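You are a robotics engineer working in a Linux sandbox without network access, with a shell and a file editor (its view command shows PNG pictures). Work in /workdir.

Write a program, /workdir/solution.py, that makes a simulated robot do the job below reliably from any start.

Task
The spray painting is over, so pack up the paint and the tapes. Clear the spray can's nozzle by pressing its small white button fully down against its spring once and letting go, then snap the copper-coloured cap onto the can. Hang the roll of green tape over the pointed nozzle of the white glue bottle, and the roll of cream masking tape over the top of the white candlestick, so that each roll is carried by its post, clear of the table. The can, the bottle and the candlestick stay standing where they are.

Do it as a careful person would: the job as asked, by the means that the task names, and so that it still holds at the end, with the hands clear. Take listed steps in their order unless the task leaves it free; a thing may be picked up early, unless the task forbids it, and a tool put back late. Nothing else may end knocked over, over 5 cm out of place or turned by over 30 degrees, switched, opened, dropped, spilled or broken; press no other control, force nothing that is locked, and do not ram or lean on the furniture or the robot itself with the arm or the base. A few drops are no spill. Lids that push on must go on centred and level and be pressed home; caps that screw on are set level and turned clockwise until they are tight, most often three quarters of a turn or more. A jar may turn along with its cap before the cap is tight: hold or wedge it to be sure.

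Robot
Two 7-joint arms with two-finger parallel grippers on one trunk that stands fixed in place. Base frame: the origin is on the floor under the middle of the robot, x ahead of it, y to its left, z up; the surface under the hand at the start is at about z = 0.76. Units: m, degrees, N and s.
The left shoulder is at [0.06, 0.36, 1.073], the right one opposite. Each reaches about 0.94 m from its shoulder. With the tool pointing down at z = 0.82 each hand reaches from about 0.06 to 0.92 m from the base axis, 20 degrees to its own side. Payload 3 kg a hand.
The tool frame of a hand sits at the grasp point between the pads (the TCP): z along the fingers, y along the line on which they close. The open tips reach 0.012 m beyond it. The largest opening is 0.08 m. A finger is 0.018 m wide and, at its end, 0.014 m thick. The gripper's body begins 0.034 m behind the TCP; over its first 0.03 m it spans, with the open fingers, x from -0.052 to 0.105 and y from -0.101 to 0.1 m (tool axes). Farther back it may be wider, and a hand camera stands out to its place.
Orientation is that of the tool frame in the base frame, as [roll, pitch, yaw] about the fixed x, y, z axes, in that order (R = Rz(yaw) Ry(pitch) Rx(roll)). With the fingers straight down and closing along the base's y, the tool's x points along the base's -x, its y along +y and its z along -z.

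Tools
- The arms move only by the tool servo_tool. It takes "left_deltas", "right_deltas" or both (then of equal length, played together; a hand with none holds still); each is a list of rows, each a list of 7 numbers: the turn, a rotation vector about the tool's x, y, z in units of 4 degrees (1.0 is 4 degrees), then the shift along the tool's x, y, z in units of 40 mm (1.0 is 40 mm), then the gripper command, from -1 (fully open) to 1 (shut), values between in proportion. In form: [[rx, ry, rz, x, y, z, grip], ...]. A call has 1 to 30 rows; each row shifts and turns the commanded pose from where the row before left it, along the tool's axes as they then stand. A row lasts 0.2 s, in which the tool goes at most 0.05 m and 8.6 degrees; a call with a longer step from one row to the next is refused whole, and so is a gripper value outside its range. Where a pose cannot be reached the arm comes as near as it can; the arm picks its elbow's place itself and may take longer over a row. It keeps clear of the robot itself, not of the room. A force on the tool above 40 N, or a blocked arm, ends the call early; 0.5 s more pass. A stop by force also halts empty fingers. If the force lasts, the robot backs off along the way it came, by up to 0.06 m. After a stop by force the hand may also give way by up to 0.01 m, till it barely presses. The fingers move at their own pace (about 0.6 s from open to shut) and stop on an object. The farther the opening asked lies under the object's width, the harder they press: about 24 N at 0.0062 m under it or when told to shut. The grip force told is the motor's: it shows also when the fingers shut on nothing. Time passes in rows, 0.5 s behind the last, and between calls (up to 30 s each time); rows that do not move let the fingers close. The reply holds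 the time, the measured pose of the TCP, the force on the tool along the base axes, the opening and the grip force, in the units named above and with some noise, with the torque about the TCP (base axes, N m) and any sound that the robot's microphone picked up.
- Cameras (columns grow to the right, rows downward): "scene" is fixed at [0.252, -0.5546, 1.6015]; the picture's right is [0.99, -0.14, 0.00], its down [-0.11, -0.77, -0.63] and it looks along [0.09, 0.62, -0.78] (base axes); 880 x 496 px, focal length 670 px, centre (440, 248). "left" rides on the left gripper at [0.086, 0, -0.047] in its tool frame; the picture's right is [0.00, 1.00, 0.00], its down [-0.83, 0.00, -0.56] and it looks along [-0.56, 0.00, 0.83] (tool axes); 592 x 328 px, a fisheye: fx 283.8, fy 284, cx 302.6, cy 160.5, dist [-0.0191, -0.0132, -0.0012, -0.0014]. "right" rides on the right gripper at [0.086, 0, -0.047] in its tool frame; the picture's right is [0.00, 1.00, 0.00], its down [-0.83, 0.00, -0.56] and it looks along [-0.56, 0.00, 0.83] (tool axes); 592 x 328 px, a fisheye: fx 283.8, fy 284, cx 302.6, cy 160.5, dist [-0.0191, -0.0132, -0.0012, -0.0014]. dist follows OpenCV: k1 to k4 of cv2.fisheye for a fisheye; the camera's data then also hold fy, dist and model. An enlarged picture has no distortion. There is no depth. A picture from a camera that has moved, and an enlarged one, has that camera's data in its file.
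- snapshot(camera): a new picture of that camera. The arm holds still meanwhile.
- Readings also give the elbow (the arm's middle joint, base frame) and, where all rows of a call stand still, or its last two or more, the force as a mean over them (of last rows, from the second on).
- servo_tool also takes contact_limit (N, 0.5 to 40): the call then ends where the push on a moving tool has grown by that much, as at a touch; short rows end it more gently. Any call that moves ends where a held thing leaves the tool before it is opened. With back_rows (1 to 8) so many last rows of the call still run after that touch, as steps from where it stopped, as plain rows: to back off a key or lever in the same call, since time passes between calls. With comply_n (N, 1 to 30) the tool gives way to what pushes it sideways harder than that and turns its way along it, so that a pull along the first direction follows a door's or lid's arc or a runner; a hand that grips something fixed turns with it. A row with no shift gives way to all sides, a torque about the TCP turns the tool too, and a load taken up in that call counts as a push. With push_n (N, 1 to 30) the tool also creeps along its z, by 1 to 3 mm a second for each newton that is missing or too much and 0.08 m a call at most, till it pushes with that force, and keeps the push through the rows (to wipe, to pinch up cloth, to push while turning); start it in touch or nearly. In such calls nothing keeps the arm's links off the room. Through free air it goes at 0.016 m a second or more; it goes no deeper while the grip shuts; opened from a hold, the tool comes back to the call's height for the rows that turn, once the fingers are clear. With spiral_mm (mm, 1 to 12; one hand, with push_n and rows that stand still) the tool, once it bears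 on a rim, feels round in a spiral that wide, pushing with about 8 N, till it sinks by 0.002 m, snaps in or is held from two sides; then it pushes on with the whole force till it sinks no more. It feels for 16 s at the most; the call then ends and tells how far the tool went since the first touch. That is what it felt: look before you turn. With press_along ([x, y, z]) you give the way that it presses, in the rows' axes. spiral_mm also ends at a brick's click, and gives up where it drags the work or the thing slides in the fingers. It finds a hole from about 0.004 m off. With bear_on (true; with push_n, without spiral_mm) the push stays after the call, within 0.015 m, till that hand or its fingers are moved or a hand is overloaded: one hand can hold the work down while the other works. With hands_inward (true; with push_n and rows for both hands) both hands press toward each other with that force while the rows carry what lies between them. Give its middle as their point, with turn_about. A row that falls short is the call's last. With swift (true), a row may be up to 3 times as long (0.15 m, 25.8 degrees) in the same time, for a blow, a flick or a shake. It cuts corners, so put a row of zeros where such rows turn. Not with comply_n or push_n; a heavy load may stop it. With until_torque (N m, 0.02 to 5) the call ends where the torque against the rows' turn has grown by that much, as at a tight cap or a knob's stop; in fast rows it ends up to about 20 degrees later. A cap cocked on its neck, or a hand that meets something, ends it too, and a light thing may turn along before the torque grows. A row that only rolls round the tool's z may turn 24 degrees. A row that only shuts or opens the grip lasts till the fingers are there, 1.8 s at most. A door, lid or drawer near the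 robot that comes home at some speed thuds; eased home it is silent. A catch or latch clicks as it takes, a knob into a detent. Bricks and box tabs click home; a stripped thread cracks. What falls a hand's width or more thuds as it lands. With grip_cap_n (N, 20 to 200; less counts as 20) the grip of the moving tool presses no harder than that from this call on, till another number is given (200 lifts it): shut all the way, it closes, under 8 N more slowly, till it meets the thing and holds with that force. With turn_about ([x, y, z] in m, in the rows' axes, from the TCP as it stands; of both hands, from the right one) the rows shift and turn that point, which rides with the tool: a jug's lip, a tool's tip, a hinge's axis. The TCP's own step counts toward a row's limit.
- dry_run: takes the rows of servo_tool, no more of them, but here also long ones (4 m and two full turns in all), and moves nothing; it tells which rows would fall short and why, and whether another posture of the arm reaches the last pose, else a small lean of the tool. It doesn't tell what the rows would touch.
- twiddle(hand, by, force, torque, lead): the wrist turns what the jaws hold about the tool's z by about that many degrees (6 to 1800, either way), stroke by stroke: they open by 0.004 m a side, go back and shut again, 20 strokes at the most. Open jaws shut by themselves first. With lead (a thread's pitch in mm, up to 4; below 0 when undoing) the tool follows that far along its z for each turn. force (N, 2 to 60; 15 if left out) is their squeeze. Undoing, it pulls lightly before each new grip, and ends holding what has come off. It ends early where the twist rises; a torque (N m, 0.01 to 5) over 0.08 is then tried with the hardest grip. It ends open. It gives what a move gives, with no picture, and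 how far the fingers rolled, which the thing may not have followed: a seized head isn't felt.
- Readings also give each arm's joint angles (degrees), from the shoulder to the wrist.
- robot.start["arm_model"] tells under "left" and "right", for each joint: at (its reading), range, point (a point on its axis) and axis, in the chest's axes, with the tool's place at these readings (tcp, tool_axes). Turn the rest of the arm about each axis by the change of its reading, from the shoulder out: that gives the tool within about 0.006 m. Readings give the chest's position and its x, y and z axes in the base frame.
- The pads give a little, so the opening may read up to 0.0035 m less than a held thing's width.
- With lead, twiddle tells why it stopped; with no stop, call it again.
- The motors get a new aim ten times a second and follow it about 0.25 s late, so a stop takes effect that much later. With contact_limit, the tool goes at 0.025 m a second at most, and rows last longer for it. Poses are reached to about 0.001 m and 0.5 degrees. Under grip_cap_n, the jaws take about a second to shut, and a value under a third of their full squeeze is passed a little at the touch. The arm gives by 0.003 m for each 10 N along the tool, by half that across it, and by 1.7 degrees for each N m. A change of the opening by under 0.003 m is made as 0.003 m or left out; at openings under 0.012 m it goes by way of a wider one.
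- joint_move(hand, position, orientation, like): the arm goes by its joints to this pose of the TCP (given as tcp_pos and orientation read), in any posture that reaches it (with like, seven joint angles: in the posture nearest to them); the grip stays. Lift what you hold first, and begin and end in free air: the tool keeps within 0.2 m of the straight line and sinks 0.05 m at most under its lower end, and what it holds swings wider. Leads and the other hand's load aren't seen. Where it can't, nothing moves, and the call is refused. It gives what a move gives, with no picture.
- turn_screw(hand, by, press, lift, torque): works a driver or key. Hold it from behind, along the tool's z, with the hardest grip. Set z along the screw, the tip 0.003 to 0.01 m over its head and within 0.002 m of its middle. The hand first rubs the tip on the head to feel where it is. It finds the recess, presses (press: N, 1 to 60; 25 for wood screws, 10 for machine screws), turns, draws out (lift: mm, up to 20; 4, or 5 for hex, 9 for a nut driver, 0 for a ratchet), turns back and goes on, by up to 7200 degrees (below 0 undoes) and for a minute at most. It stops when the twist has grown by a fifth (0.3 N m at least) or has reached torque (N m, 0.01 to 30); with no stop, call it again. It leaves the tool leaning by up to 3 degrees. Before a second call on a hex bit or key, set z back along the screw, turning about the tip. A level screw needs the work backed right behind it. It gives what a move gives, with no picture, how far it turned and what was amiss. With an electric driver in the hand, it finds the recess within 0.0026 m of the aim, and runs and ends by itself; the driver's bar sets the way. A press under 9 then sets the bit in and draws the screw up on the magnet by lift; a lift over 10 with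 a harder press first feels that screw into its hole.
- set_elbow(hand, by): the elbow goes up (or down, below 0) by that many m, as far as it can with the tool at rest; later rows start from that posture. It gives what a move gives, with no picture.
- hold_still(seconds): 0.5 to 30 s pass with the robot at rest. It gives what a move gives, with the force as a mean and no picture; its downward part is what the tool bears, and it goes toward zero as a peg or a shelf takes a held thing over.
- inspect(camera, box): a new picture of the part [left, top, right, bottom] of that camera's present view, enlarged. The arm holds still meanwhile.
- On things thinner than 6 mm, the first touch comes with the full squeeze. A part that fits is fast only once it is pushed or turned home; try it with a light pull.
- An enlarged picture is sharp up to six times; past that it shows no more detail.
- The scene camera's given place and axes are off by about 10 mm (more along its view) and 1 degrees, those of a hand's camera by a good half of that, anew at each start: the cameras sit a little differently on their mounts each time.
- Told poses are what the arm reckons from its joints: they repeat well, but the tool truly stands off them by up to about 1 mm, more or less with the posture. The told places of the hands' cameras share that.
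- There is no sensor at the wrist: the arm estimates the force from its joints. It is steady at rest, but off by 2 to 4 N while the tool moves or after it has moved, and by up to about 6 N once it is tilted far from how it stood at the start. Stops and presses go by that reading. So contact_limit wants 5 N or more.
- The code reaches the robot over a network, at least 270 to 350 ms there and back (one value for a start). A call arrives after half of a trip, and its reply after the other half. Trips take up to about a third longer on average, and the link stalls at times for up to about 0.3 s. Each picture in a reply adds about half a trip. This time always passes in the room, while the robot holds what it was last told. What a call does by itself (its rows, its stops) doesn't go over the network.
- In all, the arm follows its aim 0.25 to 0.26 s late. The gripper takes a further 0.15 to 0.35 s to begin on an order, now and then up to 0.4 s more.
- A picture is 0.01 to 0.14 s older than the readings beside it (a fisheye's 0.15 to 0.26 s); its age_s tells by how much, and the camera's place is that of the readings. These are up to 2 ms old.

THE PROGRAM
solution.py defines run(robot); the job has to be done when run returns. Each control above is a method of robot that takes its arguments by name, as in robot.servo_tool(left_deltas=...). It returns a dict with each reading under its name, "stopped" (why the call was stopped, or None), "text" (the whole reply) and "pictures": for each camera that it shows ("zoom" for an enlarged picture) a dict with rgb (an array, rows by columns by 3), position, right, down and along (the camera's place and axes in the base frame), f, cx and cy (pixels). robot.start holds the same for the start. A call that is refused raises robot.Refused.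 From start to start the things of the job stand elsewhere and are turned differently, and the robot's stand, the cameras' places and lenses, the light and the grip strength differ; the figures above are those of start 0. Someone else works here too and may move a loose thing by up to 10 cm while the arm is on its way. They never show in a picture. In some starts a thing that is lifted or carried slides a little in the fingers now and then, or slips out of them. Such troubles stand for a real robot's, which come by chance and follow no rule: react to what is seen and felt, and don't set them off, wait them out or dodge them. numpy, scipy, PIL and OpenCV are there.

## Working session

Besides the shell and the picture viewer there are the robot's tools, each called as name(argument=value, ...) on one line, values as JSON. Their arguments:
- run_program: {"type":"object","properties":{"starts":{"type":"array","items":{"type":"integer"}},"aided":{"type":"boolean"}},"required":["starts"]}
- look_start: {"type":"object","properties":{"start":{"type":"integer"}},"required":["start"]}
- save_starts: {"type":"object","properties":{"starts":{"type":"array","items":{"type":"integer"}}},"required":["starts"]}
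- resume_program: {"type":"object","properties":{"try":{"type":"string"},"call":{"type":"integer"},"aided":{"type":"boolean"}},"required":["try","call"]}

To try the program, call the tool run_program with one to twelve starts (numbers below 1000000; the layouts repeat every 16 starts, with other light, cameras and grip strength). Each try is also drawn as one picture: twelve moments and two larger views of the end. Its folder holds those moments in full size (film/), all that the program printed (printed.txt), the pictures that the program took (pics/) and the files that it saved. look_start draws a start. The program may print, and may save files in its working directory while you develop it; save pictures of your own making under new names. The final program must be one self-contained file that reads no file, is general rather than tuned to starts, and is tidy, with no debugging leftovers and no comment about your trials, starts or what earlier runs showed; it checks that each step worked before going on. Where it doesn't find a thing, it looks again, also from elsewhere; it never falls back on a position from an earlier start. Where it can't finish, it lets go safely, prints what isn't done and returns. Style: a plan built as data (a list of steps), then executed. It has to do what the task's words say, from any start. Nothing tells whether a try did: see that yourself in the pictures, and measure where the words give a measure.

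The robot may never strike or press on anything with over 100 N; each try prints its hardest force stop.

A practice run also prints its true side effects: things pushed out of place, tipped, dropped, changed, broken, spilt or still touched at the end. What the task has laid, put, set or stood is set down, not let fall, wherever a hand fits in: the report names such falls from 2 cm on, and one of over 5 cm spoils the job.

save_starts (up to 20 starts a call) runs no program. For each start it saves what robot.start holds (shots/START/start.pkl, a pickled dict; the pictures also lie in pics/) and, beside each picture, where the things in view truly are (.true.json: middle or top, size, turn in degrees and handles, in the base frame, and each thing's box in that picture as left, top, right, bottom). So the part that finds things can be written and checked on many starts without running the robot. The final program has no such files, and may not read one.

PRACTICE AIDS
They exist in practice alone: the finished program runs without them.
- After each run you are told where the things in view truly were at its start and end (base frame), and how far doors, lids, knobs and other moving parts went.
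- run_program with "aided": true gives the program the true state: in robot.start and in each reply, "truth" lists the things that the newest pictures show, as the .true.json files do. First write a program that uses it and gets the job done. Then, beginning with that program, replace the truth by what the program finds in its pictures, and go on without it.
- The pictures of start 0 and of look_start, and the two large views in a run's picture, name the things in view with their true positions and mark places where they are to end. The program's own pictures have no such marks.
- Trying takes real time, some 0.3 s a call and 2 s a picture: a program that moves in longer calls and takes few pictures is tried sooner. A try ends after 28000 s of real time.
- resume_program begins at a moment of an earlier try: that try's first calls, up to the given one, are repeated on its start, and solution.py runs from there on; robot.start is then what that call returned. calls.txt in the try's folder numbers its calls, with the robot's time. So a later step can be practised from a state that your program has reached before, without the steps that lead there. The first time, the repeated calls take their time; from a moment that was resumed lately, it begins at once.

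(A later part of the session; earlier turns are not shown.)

```bash
cd /workdir; ls; ls dev runs; cat dev/main.py | head -600
```

```text
dev
pics
runs
shots
solution.py
start0
dev:
aided.py
aided2.py
cal2.py
coarse.py
col.py
design.py
edge.py
explore1.py
faults.py
fix.pkl
head.py
hooks.py
kin.py
main.py
rz.py
s.png
s1.png
see.py
sheet.py
sheet0.png
sheet1.png
sheet2.png
sheet3.png
show.py
tab.py
vis.py

runs:
002_start0
003_start0
004_start0
005_start0
006_start0
006_start1
007_start10
007_start11
007_start12
007_start13
007_start2
007_start3
007_start4
007_start5
007_start6
007_start7
007_start8
007_start9
008_start10
008_start12
008_start14
008_start4
009_start16
009_start18
010_start17
010_start19
010_start20
010_start21
010_start22
010_start23
"""Pack up the paint and the tapes.

The job is the list PLAN near the end of this file. All things are found with the hand
cameras: colour proposes places, and a model of the thing's edges confirms and measures them.
Each step is checked, and tried again from a fresh look if the check fails.
Lengths are in metres and angles in degrees, unless a table says otherwise.
"""
import itertools
from dataclasses import dataclass
from functools import cached_property
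from typing import Callable

import cv2
import numpy as np
from scipy.ndimage import maximum_filter
from scipy.optimize import least_squares, minimize
from scipy.spatial.transform import Rotation

TABLE = 0.76
TRAVEL = 1.02               # a hand at this height passes over everything
HOVER = 0.02                # a carried thing keeps this far above its post
OPEN = 0.08
FINGERTIP = 0.012           # how far the fingers reach beyond the grasp point
TILT_RANGE = (-33, 56)      # beyond these tilts the hand's body meets the table
TOUCH = 6                   # newtons that count as a touch
ATTEMPTS = 8
UP = np.array([0.0, 0.0, 1.0])
FLAT = np.array([1.0, 1.0, 0.0])

# Places of the left hand as (x, y, z, yaw, tilt); the right hand uses their mirror images.
PARK = (0.45, 0.44, 1.16, 15, 15)
LOOKOUTS = [(0.42, 0.26, 1.17, 0, 22), (0.62, 0.28, 1.15, 0, 30), (0.55, 0.02, 1.16, -15, 26),
            (0.42, -0.14, 1.13, 35, 14), (0.45, 0.13, 1.03, 50, 34), (0.60, 0.20, 1.17, 70, 44),
            (0.50, 0.31, 1.15, 105, 36)]


class Setback(Exception):
    """An attempt at a step went wrong; the step may be tried again."""


class OutOfRange(Setback):
    """The working arm does not see or does not reach a thing; the other arm may."""


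# ---------------------------------------------------------------- geometry

@dataclass(frozen=True)
class Pose:
    p: np.ndarray
    R: np.ndarray

    def __matmul__(self, other):
        return Pose(self.carry(other.p), self.R @ other.R)

    def carry(self, points):
        return points @ self.R.T + self.p

    def local(self, points):
        return (points - self.p) @ self.R

    def inverse(self):
        return Pose(-self.p @ self.R, self.R.T)

    def shifted(self, by):
        return Pose(self.p + by, self.R)

    def turned(self, axes, angles):
        """The pose turned about its own axes."""
        return Pose(self.p, self.R @ turn(axes, angles))

    @property
    def axis(self):
        return self.R[:, 2]

    @property
    def lean(self):
        return np.degrees(np.arccos(np.clip(self.axis[2], -1, 1)))


def turn(axes, angles):
    return Rotation.from_euler(axes, angles, degrees=True).as_matrix()


def upright(point):
    return Pose(np.asarray(point, float), np.eye(3))


def tool(aim):
    """The tool's pose for an aim (x, y, z, yaw, tilt). The jaws always close along a level line."""
    return Pose(np.array(aim[:3], float), turn("ZY", (aim[3], 180 + aim[4])))


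def ahead(yaw):
    """The level direction in which the fingers of a tilted hand point."""
    return -turn("z", yaw)[:, 0]


def at_height(aim, z):
    return np.r_[aim[:2], z, aim[3:]]


def drawn_back(aim):
    return np.r_[aim[:3] - 0.06 * tool(aim).axis, aim[3:]]


def aims_between(start, end, step, turn_step):
    change = end - start
    count = int(np.ceil(max(np.linalg.norm(change[:3]) / step, np.linalg.norm(change[3:]) / turn_step, 1)))
    return [start + change * (i + 1) / count for i in range(count)]


def table_grid(step, z):
    x, y = np.meshgrid(np.arange(0.14, 0.84, step), np.arange(-0.52, 0.52, step), indexing="ij")
    return np.dstack([x, y, np.full_like(x, z)])


# ---------------------------------------------------------------- the things

# Colours relative to the table's: middle and spread of (log G, log R/G, log G/B).
COLOURS = {"green": ((-0.20, -0.50, 0.30), (0.70, 0.20, 0.20)),
           "cream": ((0.10, -0.01, 0.16), (0.45, 0.05, 0.07)),
           "copper": ((-0.45, 0.17, 0.03), (0.60, 0.09, 0.08)),
           "white": ((0.27, -0.10, -0.10), (0.22, 0.055, 0.07)),
           "steel": ((-0.35, -0.07, -0.05), (0.30, 0.05, 0.08))}


@dataclass(eq=False)
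class Thing:
    """A body of revolution. Its frame lies at half its height; its tables are in mm from its foot."""
    name: str
    outline: list       # (radius, height), up the outside and down the inside
    rims: list          # corners of the outline that show as edges
    walls: list         # sides of the outline that show against the background
    probes: list        # (colour, radius, height, weight) of circles that should have that colour
    bulk: list          # (radius, height) of cylinders that enclose it
    facets: int = 0     # 0 if it is round
    cupped: bool = False

    @cached_property
    def half(self):
        return max(z for _, z in self.outline) / 2000

    @cached_property
    def radius(self):
        return max(r for r, _ in self.outline) / 1000

    @cached_property
    def section(self):
        """The solid part of the outline as a mask with two cells to the mm."""
        corners = np.round(2 * np.array(self.outline) + [0, 10]).astype(np.int32)
        return cv2.erode(cv2.fillPoly(np.zeros((400, 100), np.uint8), [corners], 1), np.ones((5, 5), np.uint8))

    def widening(self, angle):
        if not self.facets:
            return 1
        sector = np.pi / self.facets
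        return 1 / np.cos((angle + sector) % (2 * sector) - sector)

    def point(self, radius, height, angle):
        r = radius * self.widening(angle) / 1000
        return np.stack(np.broadcast_arrays(r * np.cos(angle), r * np.sin(angle), height / 1000 - self.half), -1)

    def hides(self, points, eye):
        """Which of the points the thing hides from the eye, all given in the thing's frame."""
        rays = (eye - points) / np.linalg.norm(eye - points, axis=1, keepdims=True)
        x, y, z = np.moveaxis(points[:, None] + rays[:, None] * np.arange(0.001, 0.2, 0.002)[:, None], -1, 0)
        r = np.hypot(x, y) / self.widening(np.arctan2(y, x))
        return self.section[np.clip(2000 * (z + self.half) + 10.5, 0, 399).astype(int),
                            np.clip(2000 * r + 0.5, 0, 99).astype(int)].any(axis=1)

    def edges(self, eye):
        """Points on the edges that the eye sees, and for each a neighbour on the same edge."""
        runs = []
        for radius, height in (self.outline[k] for k in self.rims):
            count = 8 * int(np.clip(radius * 0.4, 3, 8))
            angles = (np.arange(count) + 0.5) * 2 * np.pi / count
            runs.append([self.point(radius, height, angles + nudge) for nudge in (0, 0.01)])
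        for (r0, z0), (r1, z1) in (self.outline[k:k + 2] for k in self.walls):
            count = int(np.clip((z1 - z0) / 2, 3, 40))
            shares = (np.arange(count) + 0.5) / count
            grazing = (r0 + (r1 - r0) * (1000 * (eye[2] + self.half) - z0) / (z1 - z0)) / (1000 * np.hypot(*eye[:2]) + 1e-6)
            for sign in (-1, 1) if abs(grazing) < 0.9 else ():
                angle = np.arctan2(eye[1], eye[0]) + sign * np.arccos(grazing)
                runs.append([self.point(r0 + (r1 - r0) * s, z0 + (z1 - z0) * s, angle) for s in (shares, shares + 0.01)])
        points, neighbours = np.concatenate(runs, axis=1)
        seen = ~self.hides(points, eye)
        return points[seen], neighbours[seen]

    def depth(self, lean):
        """How far it reaches below its middle at that lean."""
        return self.half * abs(np.cos(np.radians(lean))) + self.radius * np.sin(np.radians(lean))

    def standing(self, spot):
        """Its possible poses when it stands on the table at that spot."""
        pose = upright(spot * FLAT + UP * (TABLE + self.half))
        return [pose.turned("z", spin) for spin in (np.arange(6) * 60 / self.facets if self.facets else [0])]

    def fallen(self, spot):
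        """Poses that it may have at that spot after a fall: standing, leaning or on its side."""
        turns = [(0, 0)] + [(way, 22) for way in range(0, 360, 45)] + [(way, 90) for way in range(0, 180, 15)]
        return [Pose(spot * FLAT + UP * (TABLE + self.depth(lean)), turn("ZY", (way, lean))) for way, lean in turns]

    def cylinders(self, pose):
        """Upright cylinders (x, y, radius, top) that enclose it."""
        if 15 < pose.lean < 165:
            return [(*pose.p[:2], np.hypot(self.radius, self.half), pose.p[2] + self.depth(pose.lean))]
        return [(*pose.p[:2], r / 1000, pose.p[2] - self.half + z / 1000) for r, z in self.bulk]


CAN = Thing(
    "spray can", rims=[2, 5, 7], walls=[1, 6], bulk=[(34, 145), (27, 157), (14, 181)],
    outline=[(0, 0), (33.2, 0), (33.2, 137.5), (26.5, 151), (13.5, 160), (13.5, 164), (7.5, 164), (7.5, 179.5), (0, 181)],
    probes=[("white", 4, 172, 0.6), ("steel", 23, 153, 0.6), ("white", 23, 153, -0.4)])
BOTTLE = Thing(
    "glue bottle", rims=[3, 4, 5, 6], walls=[3, 5], bulk=[(34, 118), (22, 132), (15, 148), (8, 175)],
    outline=[(0, 0), (20, 0), (20, 125), (14.4, 135), (14.4, 148), (7.7, 148), (3.4, 175), (0, 175)],
    probes=[("white", 2, 165, 0.3), ("white", 9, 143, 0.4), ("white", 12, 110, 0.3), ("white", 30, 165, -0.4)])
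CANDLESTICK = Thing(
    "candlestick", rims=[2, 8, 9], walls=[], bulk=[(45, 14), (32, 28), (22, 106)], facets=8,
    outline=[(0, 0), (41, 0), (41, 10), (29, 22), (13, 35), (11, 60), (18, 79), (18, 100), (20.5, 106),
             (11.75, 106), (10.4, 87), (0, 87)],
    probes=[("white", 16, 106, 0.5), ("white", 32, 15, 0.5), ("white", 60, 5, -0.4)])
CAP = Thing(
    "copper cap", rims=[1, 2], walls=[1], bulk=[(21, 34)], cupped=True,
    outline=[(0, 0), (20.75, 0), (20.75, 33.2), (19.5, 34), (0, 34)],
    probes=[("copper", 4, 20, 0.5), ("copper", 13, 20, 0.5), ("copper", 40, 17, -0.7)])
GREEN_ROLL = Thing(
    "green tape", rims=[0, 1, 2, 3, 4], walls=[1], bulk=[(31, 19)],
    outline=[(17.1, 0), (31, 0), (31, 19), (20.25, 19), (17.1, 19)],
    probes=[("green", 10, 19, 0.35), ("green", 26, 19, 0.85), ("green", 50, 10, -0.6)])
CREAM_ROLL = Thing(
    "masking tape", rims=[0, 1, 2, 3], walls=[1], bulk=[(36, 24)],
    outline=[(24.85, 0), (36, 0), (36, 24), (24.85, 24)],
    probes=[("cream", 10, 24, 0.35), ("cream", 31, 24, 0.85), ("cream", 56, 12, -0.6)])
POSTS = (CAN, BOTTLE, CANDLESTICK)
LOOSE = (CAP, GREEN_ROLL, CREAM_ROLL)


# ---------------------------------------------------------------- seeing

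MIN_COLOUR = 0.2            # least colour match for a place to be worth a closer test
MIN_EDGES = 0.25            # least edge match for a thing to count as seen


def camera_pose(picture):
    axes = np.array([picture["right"], picture["down"], picture["along"]]).T
    return Pose(np.array(picture["position"]), Rotation.from_matrix(axes).as_matrix())


def in_field(points, loaded=False):
    """Which points, in a hand camera's frame, lie in its field and are not behind the hand or its load."""
    x, y = np.moveaxis(points[..., :2] / np.maximum(points[..., 2:], 1e-3), -1, 0)
    lower_limit = 0.02 if loaded else np.where(abs(x) < 0.27, 0.6, 0.2)
    return (abs(x) < 0.79) & (y > -0.85) & (y < lower_limit)


class View:
    """An enlarged picture from a hand camera, which is free of distortion."""

    def __init__(self, picture, mount_error, loaded):
        self.rgb, self.focal, self.loaded = picture["rgb"], picture["f"], loaded
        self.centre = np.array([picture["cx"], picture["cy"]]) - 0.5
        self.told = camera_pose(picture)
        self.edge_fields = {}
        self.correct(mount_error)

    def correct(self, mount_error):
        self.camera = self.told @ Pose(mount_error[:3], Rotation.from_rotvec(mount_error[3:]).as_matrix())

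    def slopes(self, points):
        local = self.camera.local(points)
        return local[..., :2] / np.maximum(local[..., 2:], 1e-3)

    def on_table(self, slopes):
        rays = np.c_[slopes, np.ones(len(slopes))] @ self.camera.R.T
        return self.camera.p + rays * (TABLE - self.camera.p[2]) / rays[:, 2:]

    def pixels(self, points):
        return (self.slopes(points) * self.focal + self.centre).astype(np.float32)

    def frames(self, points):
        pixels = self.pixels(points)
        return ((pixels > 2) & (pixels < np.array(self.rgb.shape[1::-1]) - 3)).all(axis=-1)

    def shows(self, points):
        return self.frames(points) & in_field(self.camera.local(points), self.loaded)

    def sample(self, image, points):
        """The image's values at a two-dimensional array of points."""
        return cv2.remap(image, self.pixels(points), None, cv2.INTER_LINEAR)

    @cached_property
    def log(self):
        return np.log(self.rgb.astype(np.float32) + 8)

    @cached_property
    def colours(self):
        """For each named colour a map of how well the pixels match it."""
        table = table_grid(0.008, TABLE)[20:60, 20:-20]
        smooth = cv2.GaussianBlur(self.log, (0, 0), 1)
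        r, g, b = np.moveaxis(smooth - np.median(self.sample(smooth, table)[self.shows(table)], axis=0), -1, 0)
        tone = np.dstack([g, r - g, g - b])
        return {name: np.exp(-(((tone - middle) / spread) ** 2).sum(axis=2)).astype(np.float32)
                for name, (middle, spread) in COLOURS.items()}

    def edge_field(self, blur, point):
        """Gradients as doubled angles, scaled by the local contrast; blur is a length at the point."""
        sigma = round(max(0.9, blur * self.focal / np.linalg.norm(point - self.camera.p)) * 3) / 3
        if sigma not in self.edge_fields:
            smooth = cv2.GaussianBlur(self.log, (0, 0), sigma)
            gx, gy = (cv2.Sobel(smooth, -1, *order) * sigma / 8 for order in ((1, 0), (0, 1)))
            contrast = cv2.GaussianBlur((gx * gx + gy * gy).sum(axis=2), (0, 0), 2 * sigma) + 0.009 ** 2
            doubled = np.dstack([(gx * gx - gy * gy).sum(axis=2), (2 * gx * gy).sum(axis=2)])
            self.edge_fields[sigma] = doubled / (2.5 * contrast[..., None])
        return self.edge_fields[sigma]


def match_table(views, reach):
    """Marks of the table's grain that two views share, as (view, slopes, other view, slopes)."""
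    step, patch = 0.001, 16
    grid, margin = table_grid(step, TABLE), patch + reach
    maps = []
    for view in views:
        sigma = 0.5 * view.focal * step / (view.camera.p[2] - TABLE)
        grey = view.sample(cv2.GaussianBlur(view.log.mean(axis=2), (0, 0), sigma), grid)
        grain = np.clip(cv2.GaussianBlur(grey, (0, 0), 1.2) - cv2.GaussianBlur(grey, (0, 0), 5), -0.06, 0.06)
        usable = cv2.erode(view.shows(grid).astype(np.uint8), np.ones((2 * margin + 3,) * 2, np.uint8), borderValue=0)
        maps.append((view, grain, usable))
    matches = []
    for (view, grain, usable), (other, other_grain, other_usable) in itertools.combinations(maps, 2):
        corners = cv2.goodFeaturesToTrack(grain, 200, 0.01, patch, mask=usable & other_usable, blockSize=9)
        here, there = [], []
        for col, row in [] if corners is None else corners[:, 0].astype(int):
            likeness = cv2.matchTemplate(other_grain[row - margin:row + margin + 1, col - margin:col + margin + 1],
                                         grain[row - patch:row + patch + 1, col - patch:col + patch + 1],
                                         cv2.TM_CCOEFF_NORMED)
            i, j = np.unravel_index(likeness.argmax(), likeness.shape)
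            if likeness[i, j] > 0.75 and 0 < min(i, j) and max(i, j) < 2 * reach:
                vertex = [(a - c) / (2 * (a - 2 * b + c) - 1e-9) for a, b, c in (likeness[i - 1:i + 2, j], likeness[i, j - 1:j + 2])]
                here.append(grid[row, col])
                there.append(grid[row, col] + step * np.r_[np.add((i, j), vertex) - reach, 0])
        if here:
            matches.append((view, view.slopes(np.array(here)), other, other.slopes(np.array(there))))
    return matches


def calibrate(views):
    """The shift and turn of the camera on its mount that make the views agree on the table's grain."""
    def misfit(error):
        for view in views:
            view.correct(error)
        return np.concatenate([(other.slopes(view.on_table(here)) - there).ravel()
                               for view, here, other, there in matches] + [0.1 * error])

    mount_error = np.zeros(6)
    for reach in (24, 5):
        matches = match_table(views, reach)
        for scale in (0.007, 0.0015):
            mount_error = least_squares(misfit, mount_error, loss="cauchy", f_scale=scale, x_scale=0.01).x
        agreeing = (abs(misfit(mount_error)) < 0.003).sum()
    if agreeing < 200:
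        raise OutOfRange("the hand camera's views do not agree")
    return mount_error


def colour_match(thing, views, middles):
    """How well the colours around a two-dimensional array of points fit the thing having its middle there."""
    total = 0
    for colour, radius, height, weight in thing.probes:
        match = seen = 0
        for offset, view in itertools.product(thing.point(radius, height, np.arange(12) * np.pi / 6), views):
            shown = view.shows(middles + offset)
            match = match + shown * view.sample(view.colours[colour], middles + offset)
            seen = seen + shown
        total = total + weight * match / np.maximum(seen, 18)
    return total


def likely_spots(thing, views):
    """The few places on the table whose colours fit the thing best."""
    grid = table_grid(0.006, TABLE + thing.half)
    match = colour_match(thing, views, grid)
    peaks = (match == maximum_filter(match, 7)) & (match > MIN_COLOUR)
    return list(grid[peaks][np.argsort(-match[peaks])[:3]])


class EdgeModel:
    """The edges that a thing near a given pose shows in some views. Screens are (thing, pose) in the way."""

    def __init__(self, thing, pose, views, screens, blur):
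        self.parts = []
        for view in views:
            points, neighbours = thing.edges(pose.local(view.camera.p))
            placed = pose.carry(points)
            seen = view.frames(placed)
            for screen, place in screens:
                seen &= ~screen.hides(place.local(placed), place.local(view.camera.p))
            if seen.any():
                run = (view.slopes(pose.carry(neighbours)) - view.slopes(placed))[seen]
                doubled = 2 * np.arctan2(run[:, 1], run[:, 0])
                field = view.edge_field(blur, pose.p + UP * thing.half)
                self.parts.append((view, field, points[seen], -np.c_[np.cos(doubled), np.sin(doubled)]))
        self.count = sum(len(points) for _, _, points, _ in self.parts)

    def match(self, pose, shifts=np.zeros((1, 3))):
        """For each shift of the pose, how well the pictures' edges follow the model's (about 0 to 1)."""
        total = np.zeros(len(shifts))
        for view, field, points, normals in self.parts:
            total += (view.sample(field, pose.carry(points) + shifts[:, None]) * normals).sum(axis=(1, 2))
        return total / (self.count + 15)


def fit(thing, views, guesses, reach, freedom, screens=(), blur=0.0004):
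    """(edge match, pose) of the thing near the best guess. It moves by x, y, z and two tilts: freedom of them."""
    coarse = max(reach / 14, blur)
    steps = np.arange(-14, 15) * coarse
    shifts = np.array([(x, y, 0) for x in steps for y in steps if np.hypot(x, y) <= reach])
    free = list(range(freedom)) + [5] * bool(thing.facets)

    def slide(pose):
        match = EdgeModel(thing, pose, views, screens, coarse).match(pose, shifts)
        return match.max(), pose.shifted(shifts[match.argmax()])

    def polish(pose, scale):
        def moved(x):
            change = np.zeros(6)
            change[free] = x * scale
            return Pose(pose.p + change[:3], pose.R @ Rotation.from_rotvec(change[3:] / thing.radius).as_matrix())

        model = EdgeModel(thing, pose, views, screens, scale)
        simplex = np.vstack([np.zeros(len(free)), np.eye(len(free))])
        result = minimize(lambda x: -model.match(moved(x))[0], simplex[0], method="Nelder-Mead",
                          options=dict(initial_simplex=simplex, xatol=0.05, fatol=0.001))
        return -result.fun, moved(result.x)

    rough = sorted(map(slide, guesses), key=lambda found: -found[0])[:3]
    return max((polish(polish(pose, max(coarse, 2 * blur))[1], blur) for _, pose in rough), key=lambda found: found[0])


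def right_way_up(thing, pose, views):
    """The pose or its flip: a cup's axis points away from its mouth, and a roll's points upward."""
    flipped = pose.turned("x", 180)
    if not thing.cupped:
        return pose if pose.axis[2] > 0 else flipped
    return min((pose, flipped), key=lambda choice: hollowness(thing, choice, views))


def hollowness(thing, pose, views):
    """Above 0 if the thing's upper end looks like a mouth, which is darker and more streaked than a lid."""
    face = pose.carry(thing.point(np.arange(2, 17, 1.0)[:, None], 2000 * thing.half, np.arange(48) * np.pi / 24))
    evidence = 0
    for view in views:
        sight = view.camera.p - face[0, 0]
        facing = pose.axis @ sight / np.linalg.norm(sight)
        if facing > 0.2 and view.frames(face).all():
            grey = view.sample(cv2.GaussianBlur(view.log.mean(axis=2), (0, 0), 1.5), face)
            evidence += facing * np.log(abs(np.diff(grey, axis=0)).mean() / 0.03)
    return evidence


# ---------------------------------------------------------------- the arms

# Balls (x, y, z, radius) in the tool's frame that enclose the open hand, its camera and the wrist.
HAND = np.array([(0, y, z, r) for y in (-0.085, -0.045, 0, 0.045, 0.085) for z, r in ((-0.053, 0.021), (-0.08, 0.027), (-0.11, 0.027))]
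                + [(0, side * y, z, 0.014) for side in (-1, 1) for y, z in ((0.047, 0), (0.052, -0.022))]
                + [(-0.04, 0, -0.063, 0.028), (0.09, 0, -0.067, 0.025), (0.055, 0, -0.08, 0.015), (0, 0, -0.135, 0.052),
                   (0, 0.05, -0.135, 0.045), (0, -0.05, -0.135, 0.045), (0, 0, -0.19, 0.052), (0, 0, -0.25, 0.05)])
# The corners of fingertips, body and camera that come nearest to the table.
HAND_CORNERS = np.array([(0.009, 0, 0.012), (-0.009, 0, 0.012), (-0.052, 0, -0.045), (0.098, 0, -0.05)])


class Chain:
    """An arm's kinematics, to judge a route before it is taken."""

    def __init__(self, start, name):
        model, chest = start["arm_model"][name], np.array(start["chest position"])
        self.zero = np.radians(model["at"])
        self.low, self.high = np.radians(model["range"]).T
        self.points = np.array(model["point"]) + chest
        self.axes = np.array(model["axis"]) / np.linalg.norm(model["axis"], axis=1, keepdims=True)
        self.tool = Pose(np.array(model["tcp"]) + chest, np.array(model["tool_axes"]).T)

    def forward(self, joints):
        """The tool's pose, and a point and the direction of each joint's axis."""
        link, points, axes = upright(np.zeros(3)), [], []
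        turns = Rotation.from_rotvec(self.axes * (joints - self.zero)[:, None]).as_matrix()
        for R, point, axis in zip(turns, self.points, self.axes):
            points.append(link.carry(point))
            axes.append(link.R @ axis)
            link = link @ Pose(point - R @ point, R)
        return link @ self.tool, np.array(points), np.array(axes)

    def follow(self, goal, joints):
        """The joint angles nearest to the given ones that reach the goal, or None."""
        for _ in range(25):
            pose, points, axes = self.forward(joints)
            error = np.r_[goal.p - pose.p, 0.3 * Rotation.from_matrix(goal.R @ pose.R.T).as_rotvec()]
            if np.linalg.norm(error) < 0.001:
                return joints
            jacobian = np.vstack([np.cross(axes, pose.p - points).T, 0.3 * axes.T])
            change = jacobian.T @ np.linalg.solve(jacobian @ jacobian.T + 1e-4 * np.eye(6), error)
            joints = joints + change * min(1, 0.25 / abs(change).max())
        return None

    def margin(self, joints):
        return np.degrees(np.minimum(joints - self.low, self.high - joints)).min()

    def balls(self, joints):
        """Balls that enclose the hand and the forearm."""
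        pose, points, axes = self.forward(joints)
        elbow, wrist = points[3], points[5]
        forearm = [(*(wrist + (elbow - wrist) * share + axes[5] * aside), 0.055)
                   for share in (0, 0.2, 0.4, 0.7) for aside in (-0.07, 0, 0.07)]
        return np.vstack([np.c_[pose.carry(HAND[:, :3]), HAND[:, 3]], forearm])


class Arm:
    """One arm with its hand and its camera."""

    def __init__(self, robot, name):
        self.robot, self.name, self.side = robot, name, 1 if name == "left" else -1
        self.reply = robot.start
        self.chain = Chain(robot.start, name)
        self.lens = robot.start["pictures"][name]
        self.mount = self.pose.inverse() @ camera_pose(self.lens)
        self.mount_error = None
        self.opening = OPEN
        self.load = None        # the thing in the hand
        self.grip = None        # its pose in the tool's frame
        self.heard = ""

    def reading(self, key):
        return np.array(self.reply[f"{self.name}_{key}"])

    @property
    def pose(self):
        return Pose(self.reading("tcp_pos"), turn("xyz", self.reading("orientation")))

    @property
    def aim(self):
        pose = self.pose
        yaw = self.side * np.degrees(np.arctan2(-pose.R[0, 1], pose.R[1, 1]))
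        return np.r_[pose.p, self.side * ((yaw + 150) % 360 - 150), np.degrees(np.arctan2(pose.R[2, 0], -pose.R[2, 2]))]

    @property
    def yaws(self):
        return self.side * np.arange(-90, 151, 15.0)

    def mirrored(self, aim):
        return np.multiply(aim, (1, self.side, 1, self.side, 1))

    def holds(self, thing):
        return abs(self.reading("grip_width") - 2 * thing.radius + 0.001) < 0.005 and self.reading("gripper_force") > 8

    def play(self, poses, **options):
        """Take the tool through the poses. Tells whether the motion was stopped."""
        rows = []
        for before, after in zip([self.pose] + poses, poses):
            change = before.inverse() @ after
            row = np.r_[Rotation.from_matrix(change.R).as_rotvec(degrees=True) / 4, change.p / 0.04, 1 - 2 * self.opening / OPEN]
            rows.append(row.tolist())
        for first in range(0, len(rows), 30):
            self.reply = self.robot.servo_tool(**{f"{self.name}_deltas": rows[first:first + 30]}, **options)
            self.heard += "".join(line for line in self.reply["text"].splitlines() if line.startswith("heard"))
            if self.load and not self.holds(self.load):
                lost, self.load = self.load, None
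                raise Setback(f"the {lost.name} is no longer in the fingers")
            if self.reply["stopped"]:
                return True
        return False

    def move(self, *route, strict=True):
        """Go through free air along the aims of a route."""
        aims = [aim for start, end in zip((self.aim,) + route, route)
                for aim in aims_between(start, end, 0.03 if self.load else 0.04, 7)]
        if self.play([tool(aim) for aim in aims]):
            raise Setback("the arm was stopped on its way")
        miss = self.aim - route[-1]
        if strict and (np.linalg.norm(miss[:3]) > 0.006 or abs(miss[3:]).max() > 3):
            raise Setback("the arm fell short of its aim")

    def lower(self, aim):
        """Go slowly to the aim. Tells whether a touch ended the motion."""
        return self.play([tool(a) for a in aims_between(self.aim, aim, 0.004, 2)], contact_limit=TOUCH)

    def rise(self):
        if self.aim[2] < TRAVEL - 0.01:
            self.move(at_height(self.aim, TRAVEL), strict=False)

    def set_opening(self, opening):
        self.opening, self.load = opening, None
        self.play([self.pose], grip_cap_n=40)

    def press(self, force, depth):
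        """Push straight down until the hand bears the force, then ease off. Tells whether it came to bear it."""
        start, idle = self.pose.p, self.reading("contact_force")[2]
        asked, felt, stopped = np.zeros(3), 0, False
        while felt < force and start[2] - self.pose.p[2] < depth and asked[2] > -0.04 and not stopped:
            shift = -UP * np.clip((force + 1 - felt) / 3000, 0.001, 0.005) + 0.7 * FLAT * (start - self.pose.p) * (felt > 5)
            stopped = self.play([self.pose.shifted(shift * share) for share in (1 / 3, 2 / 3, 1)])
```

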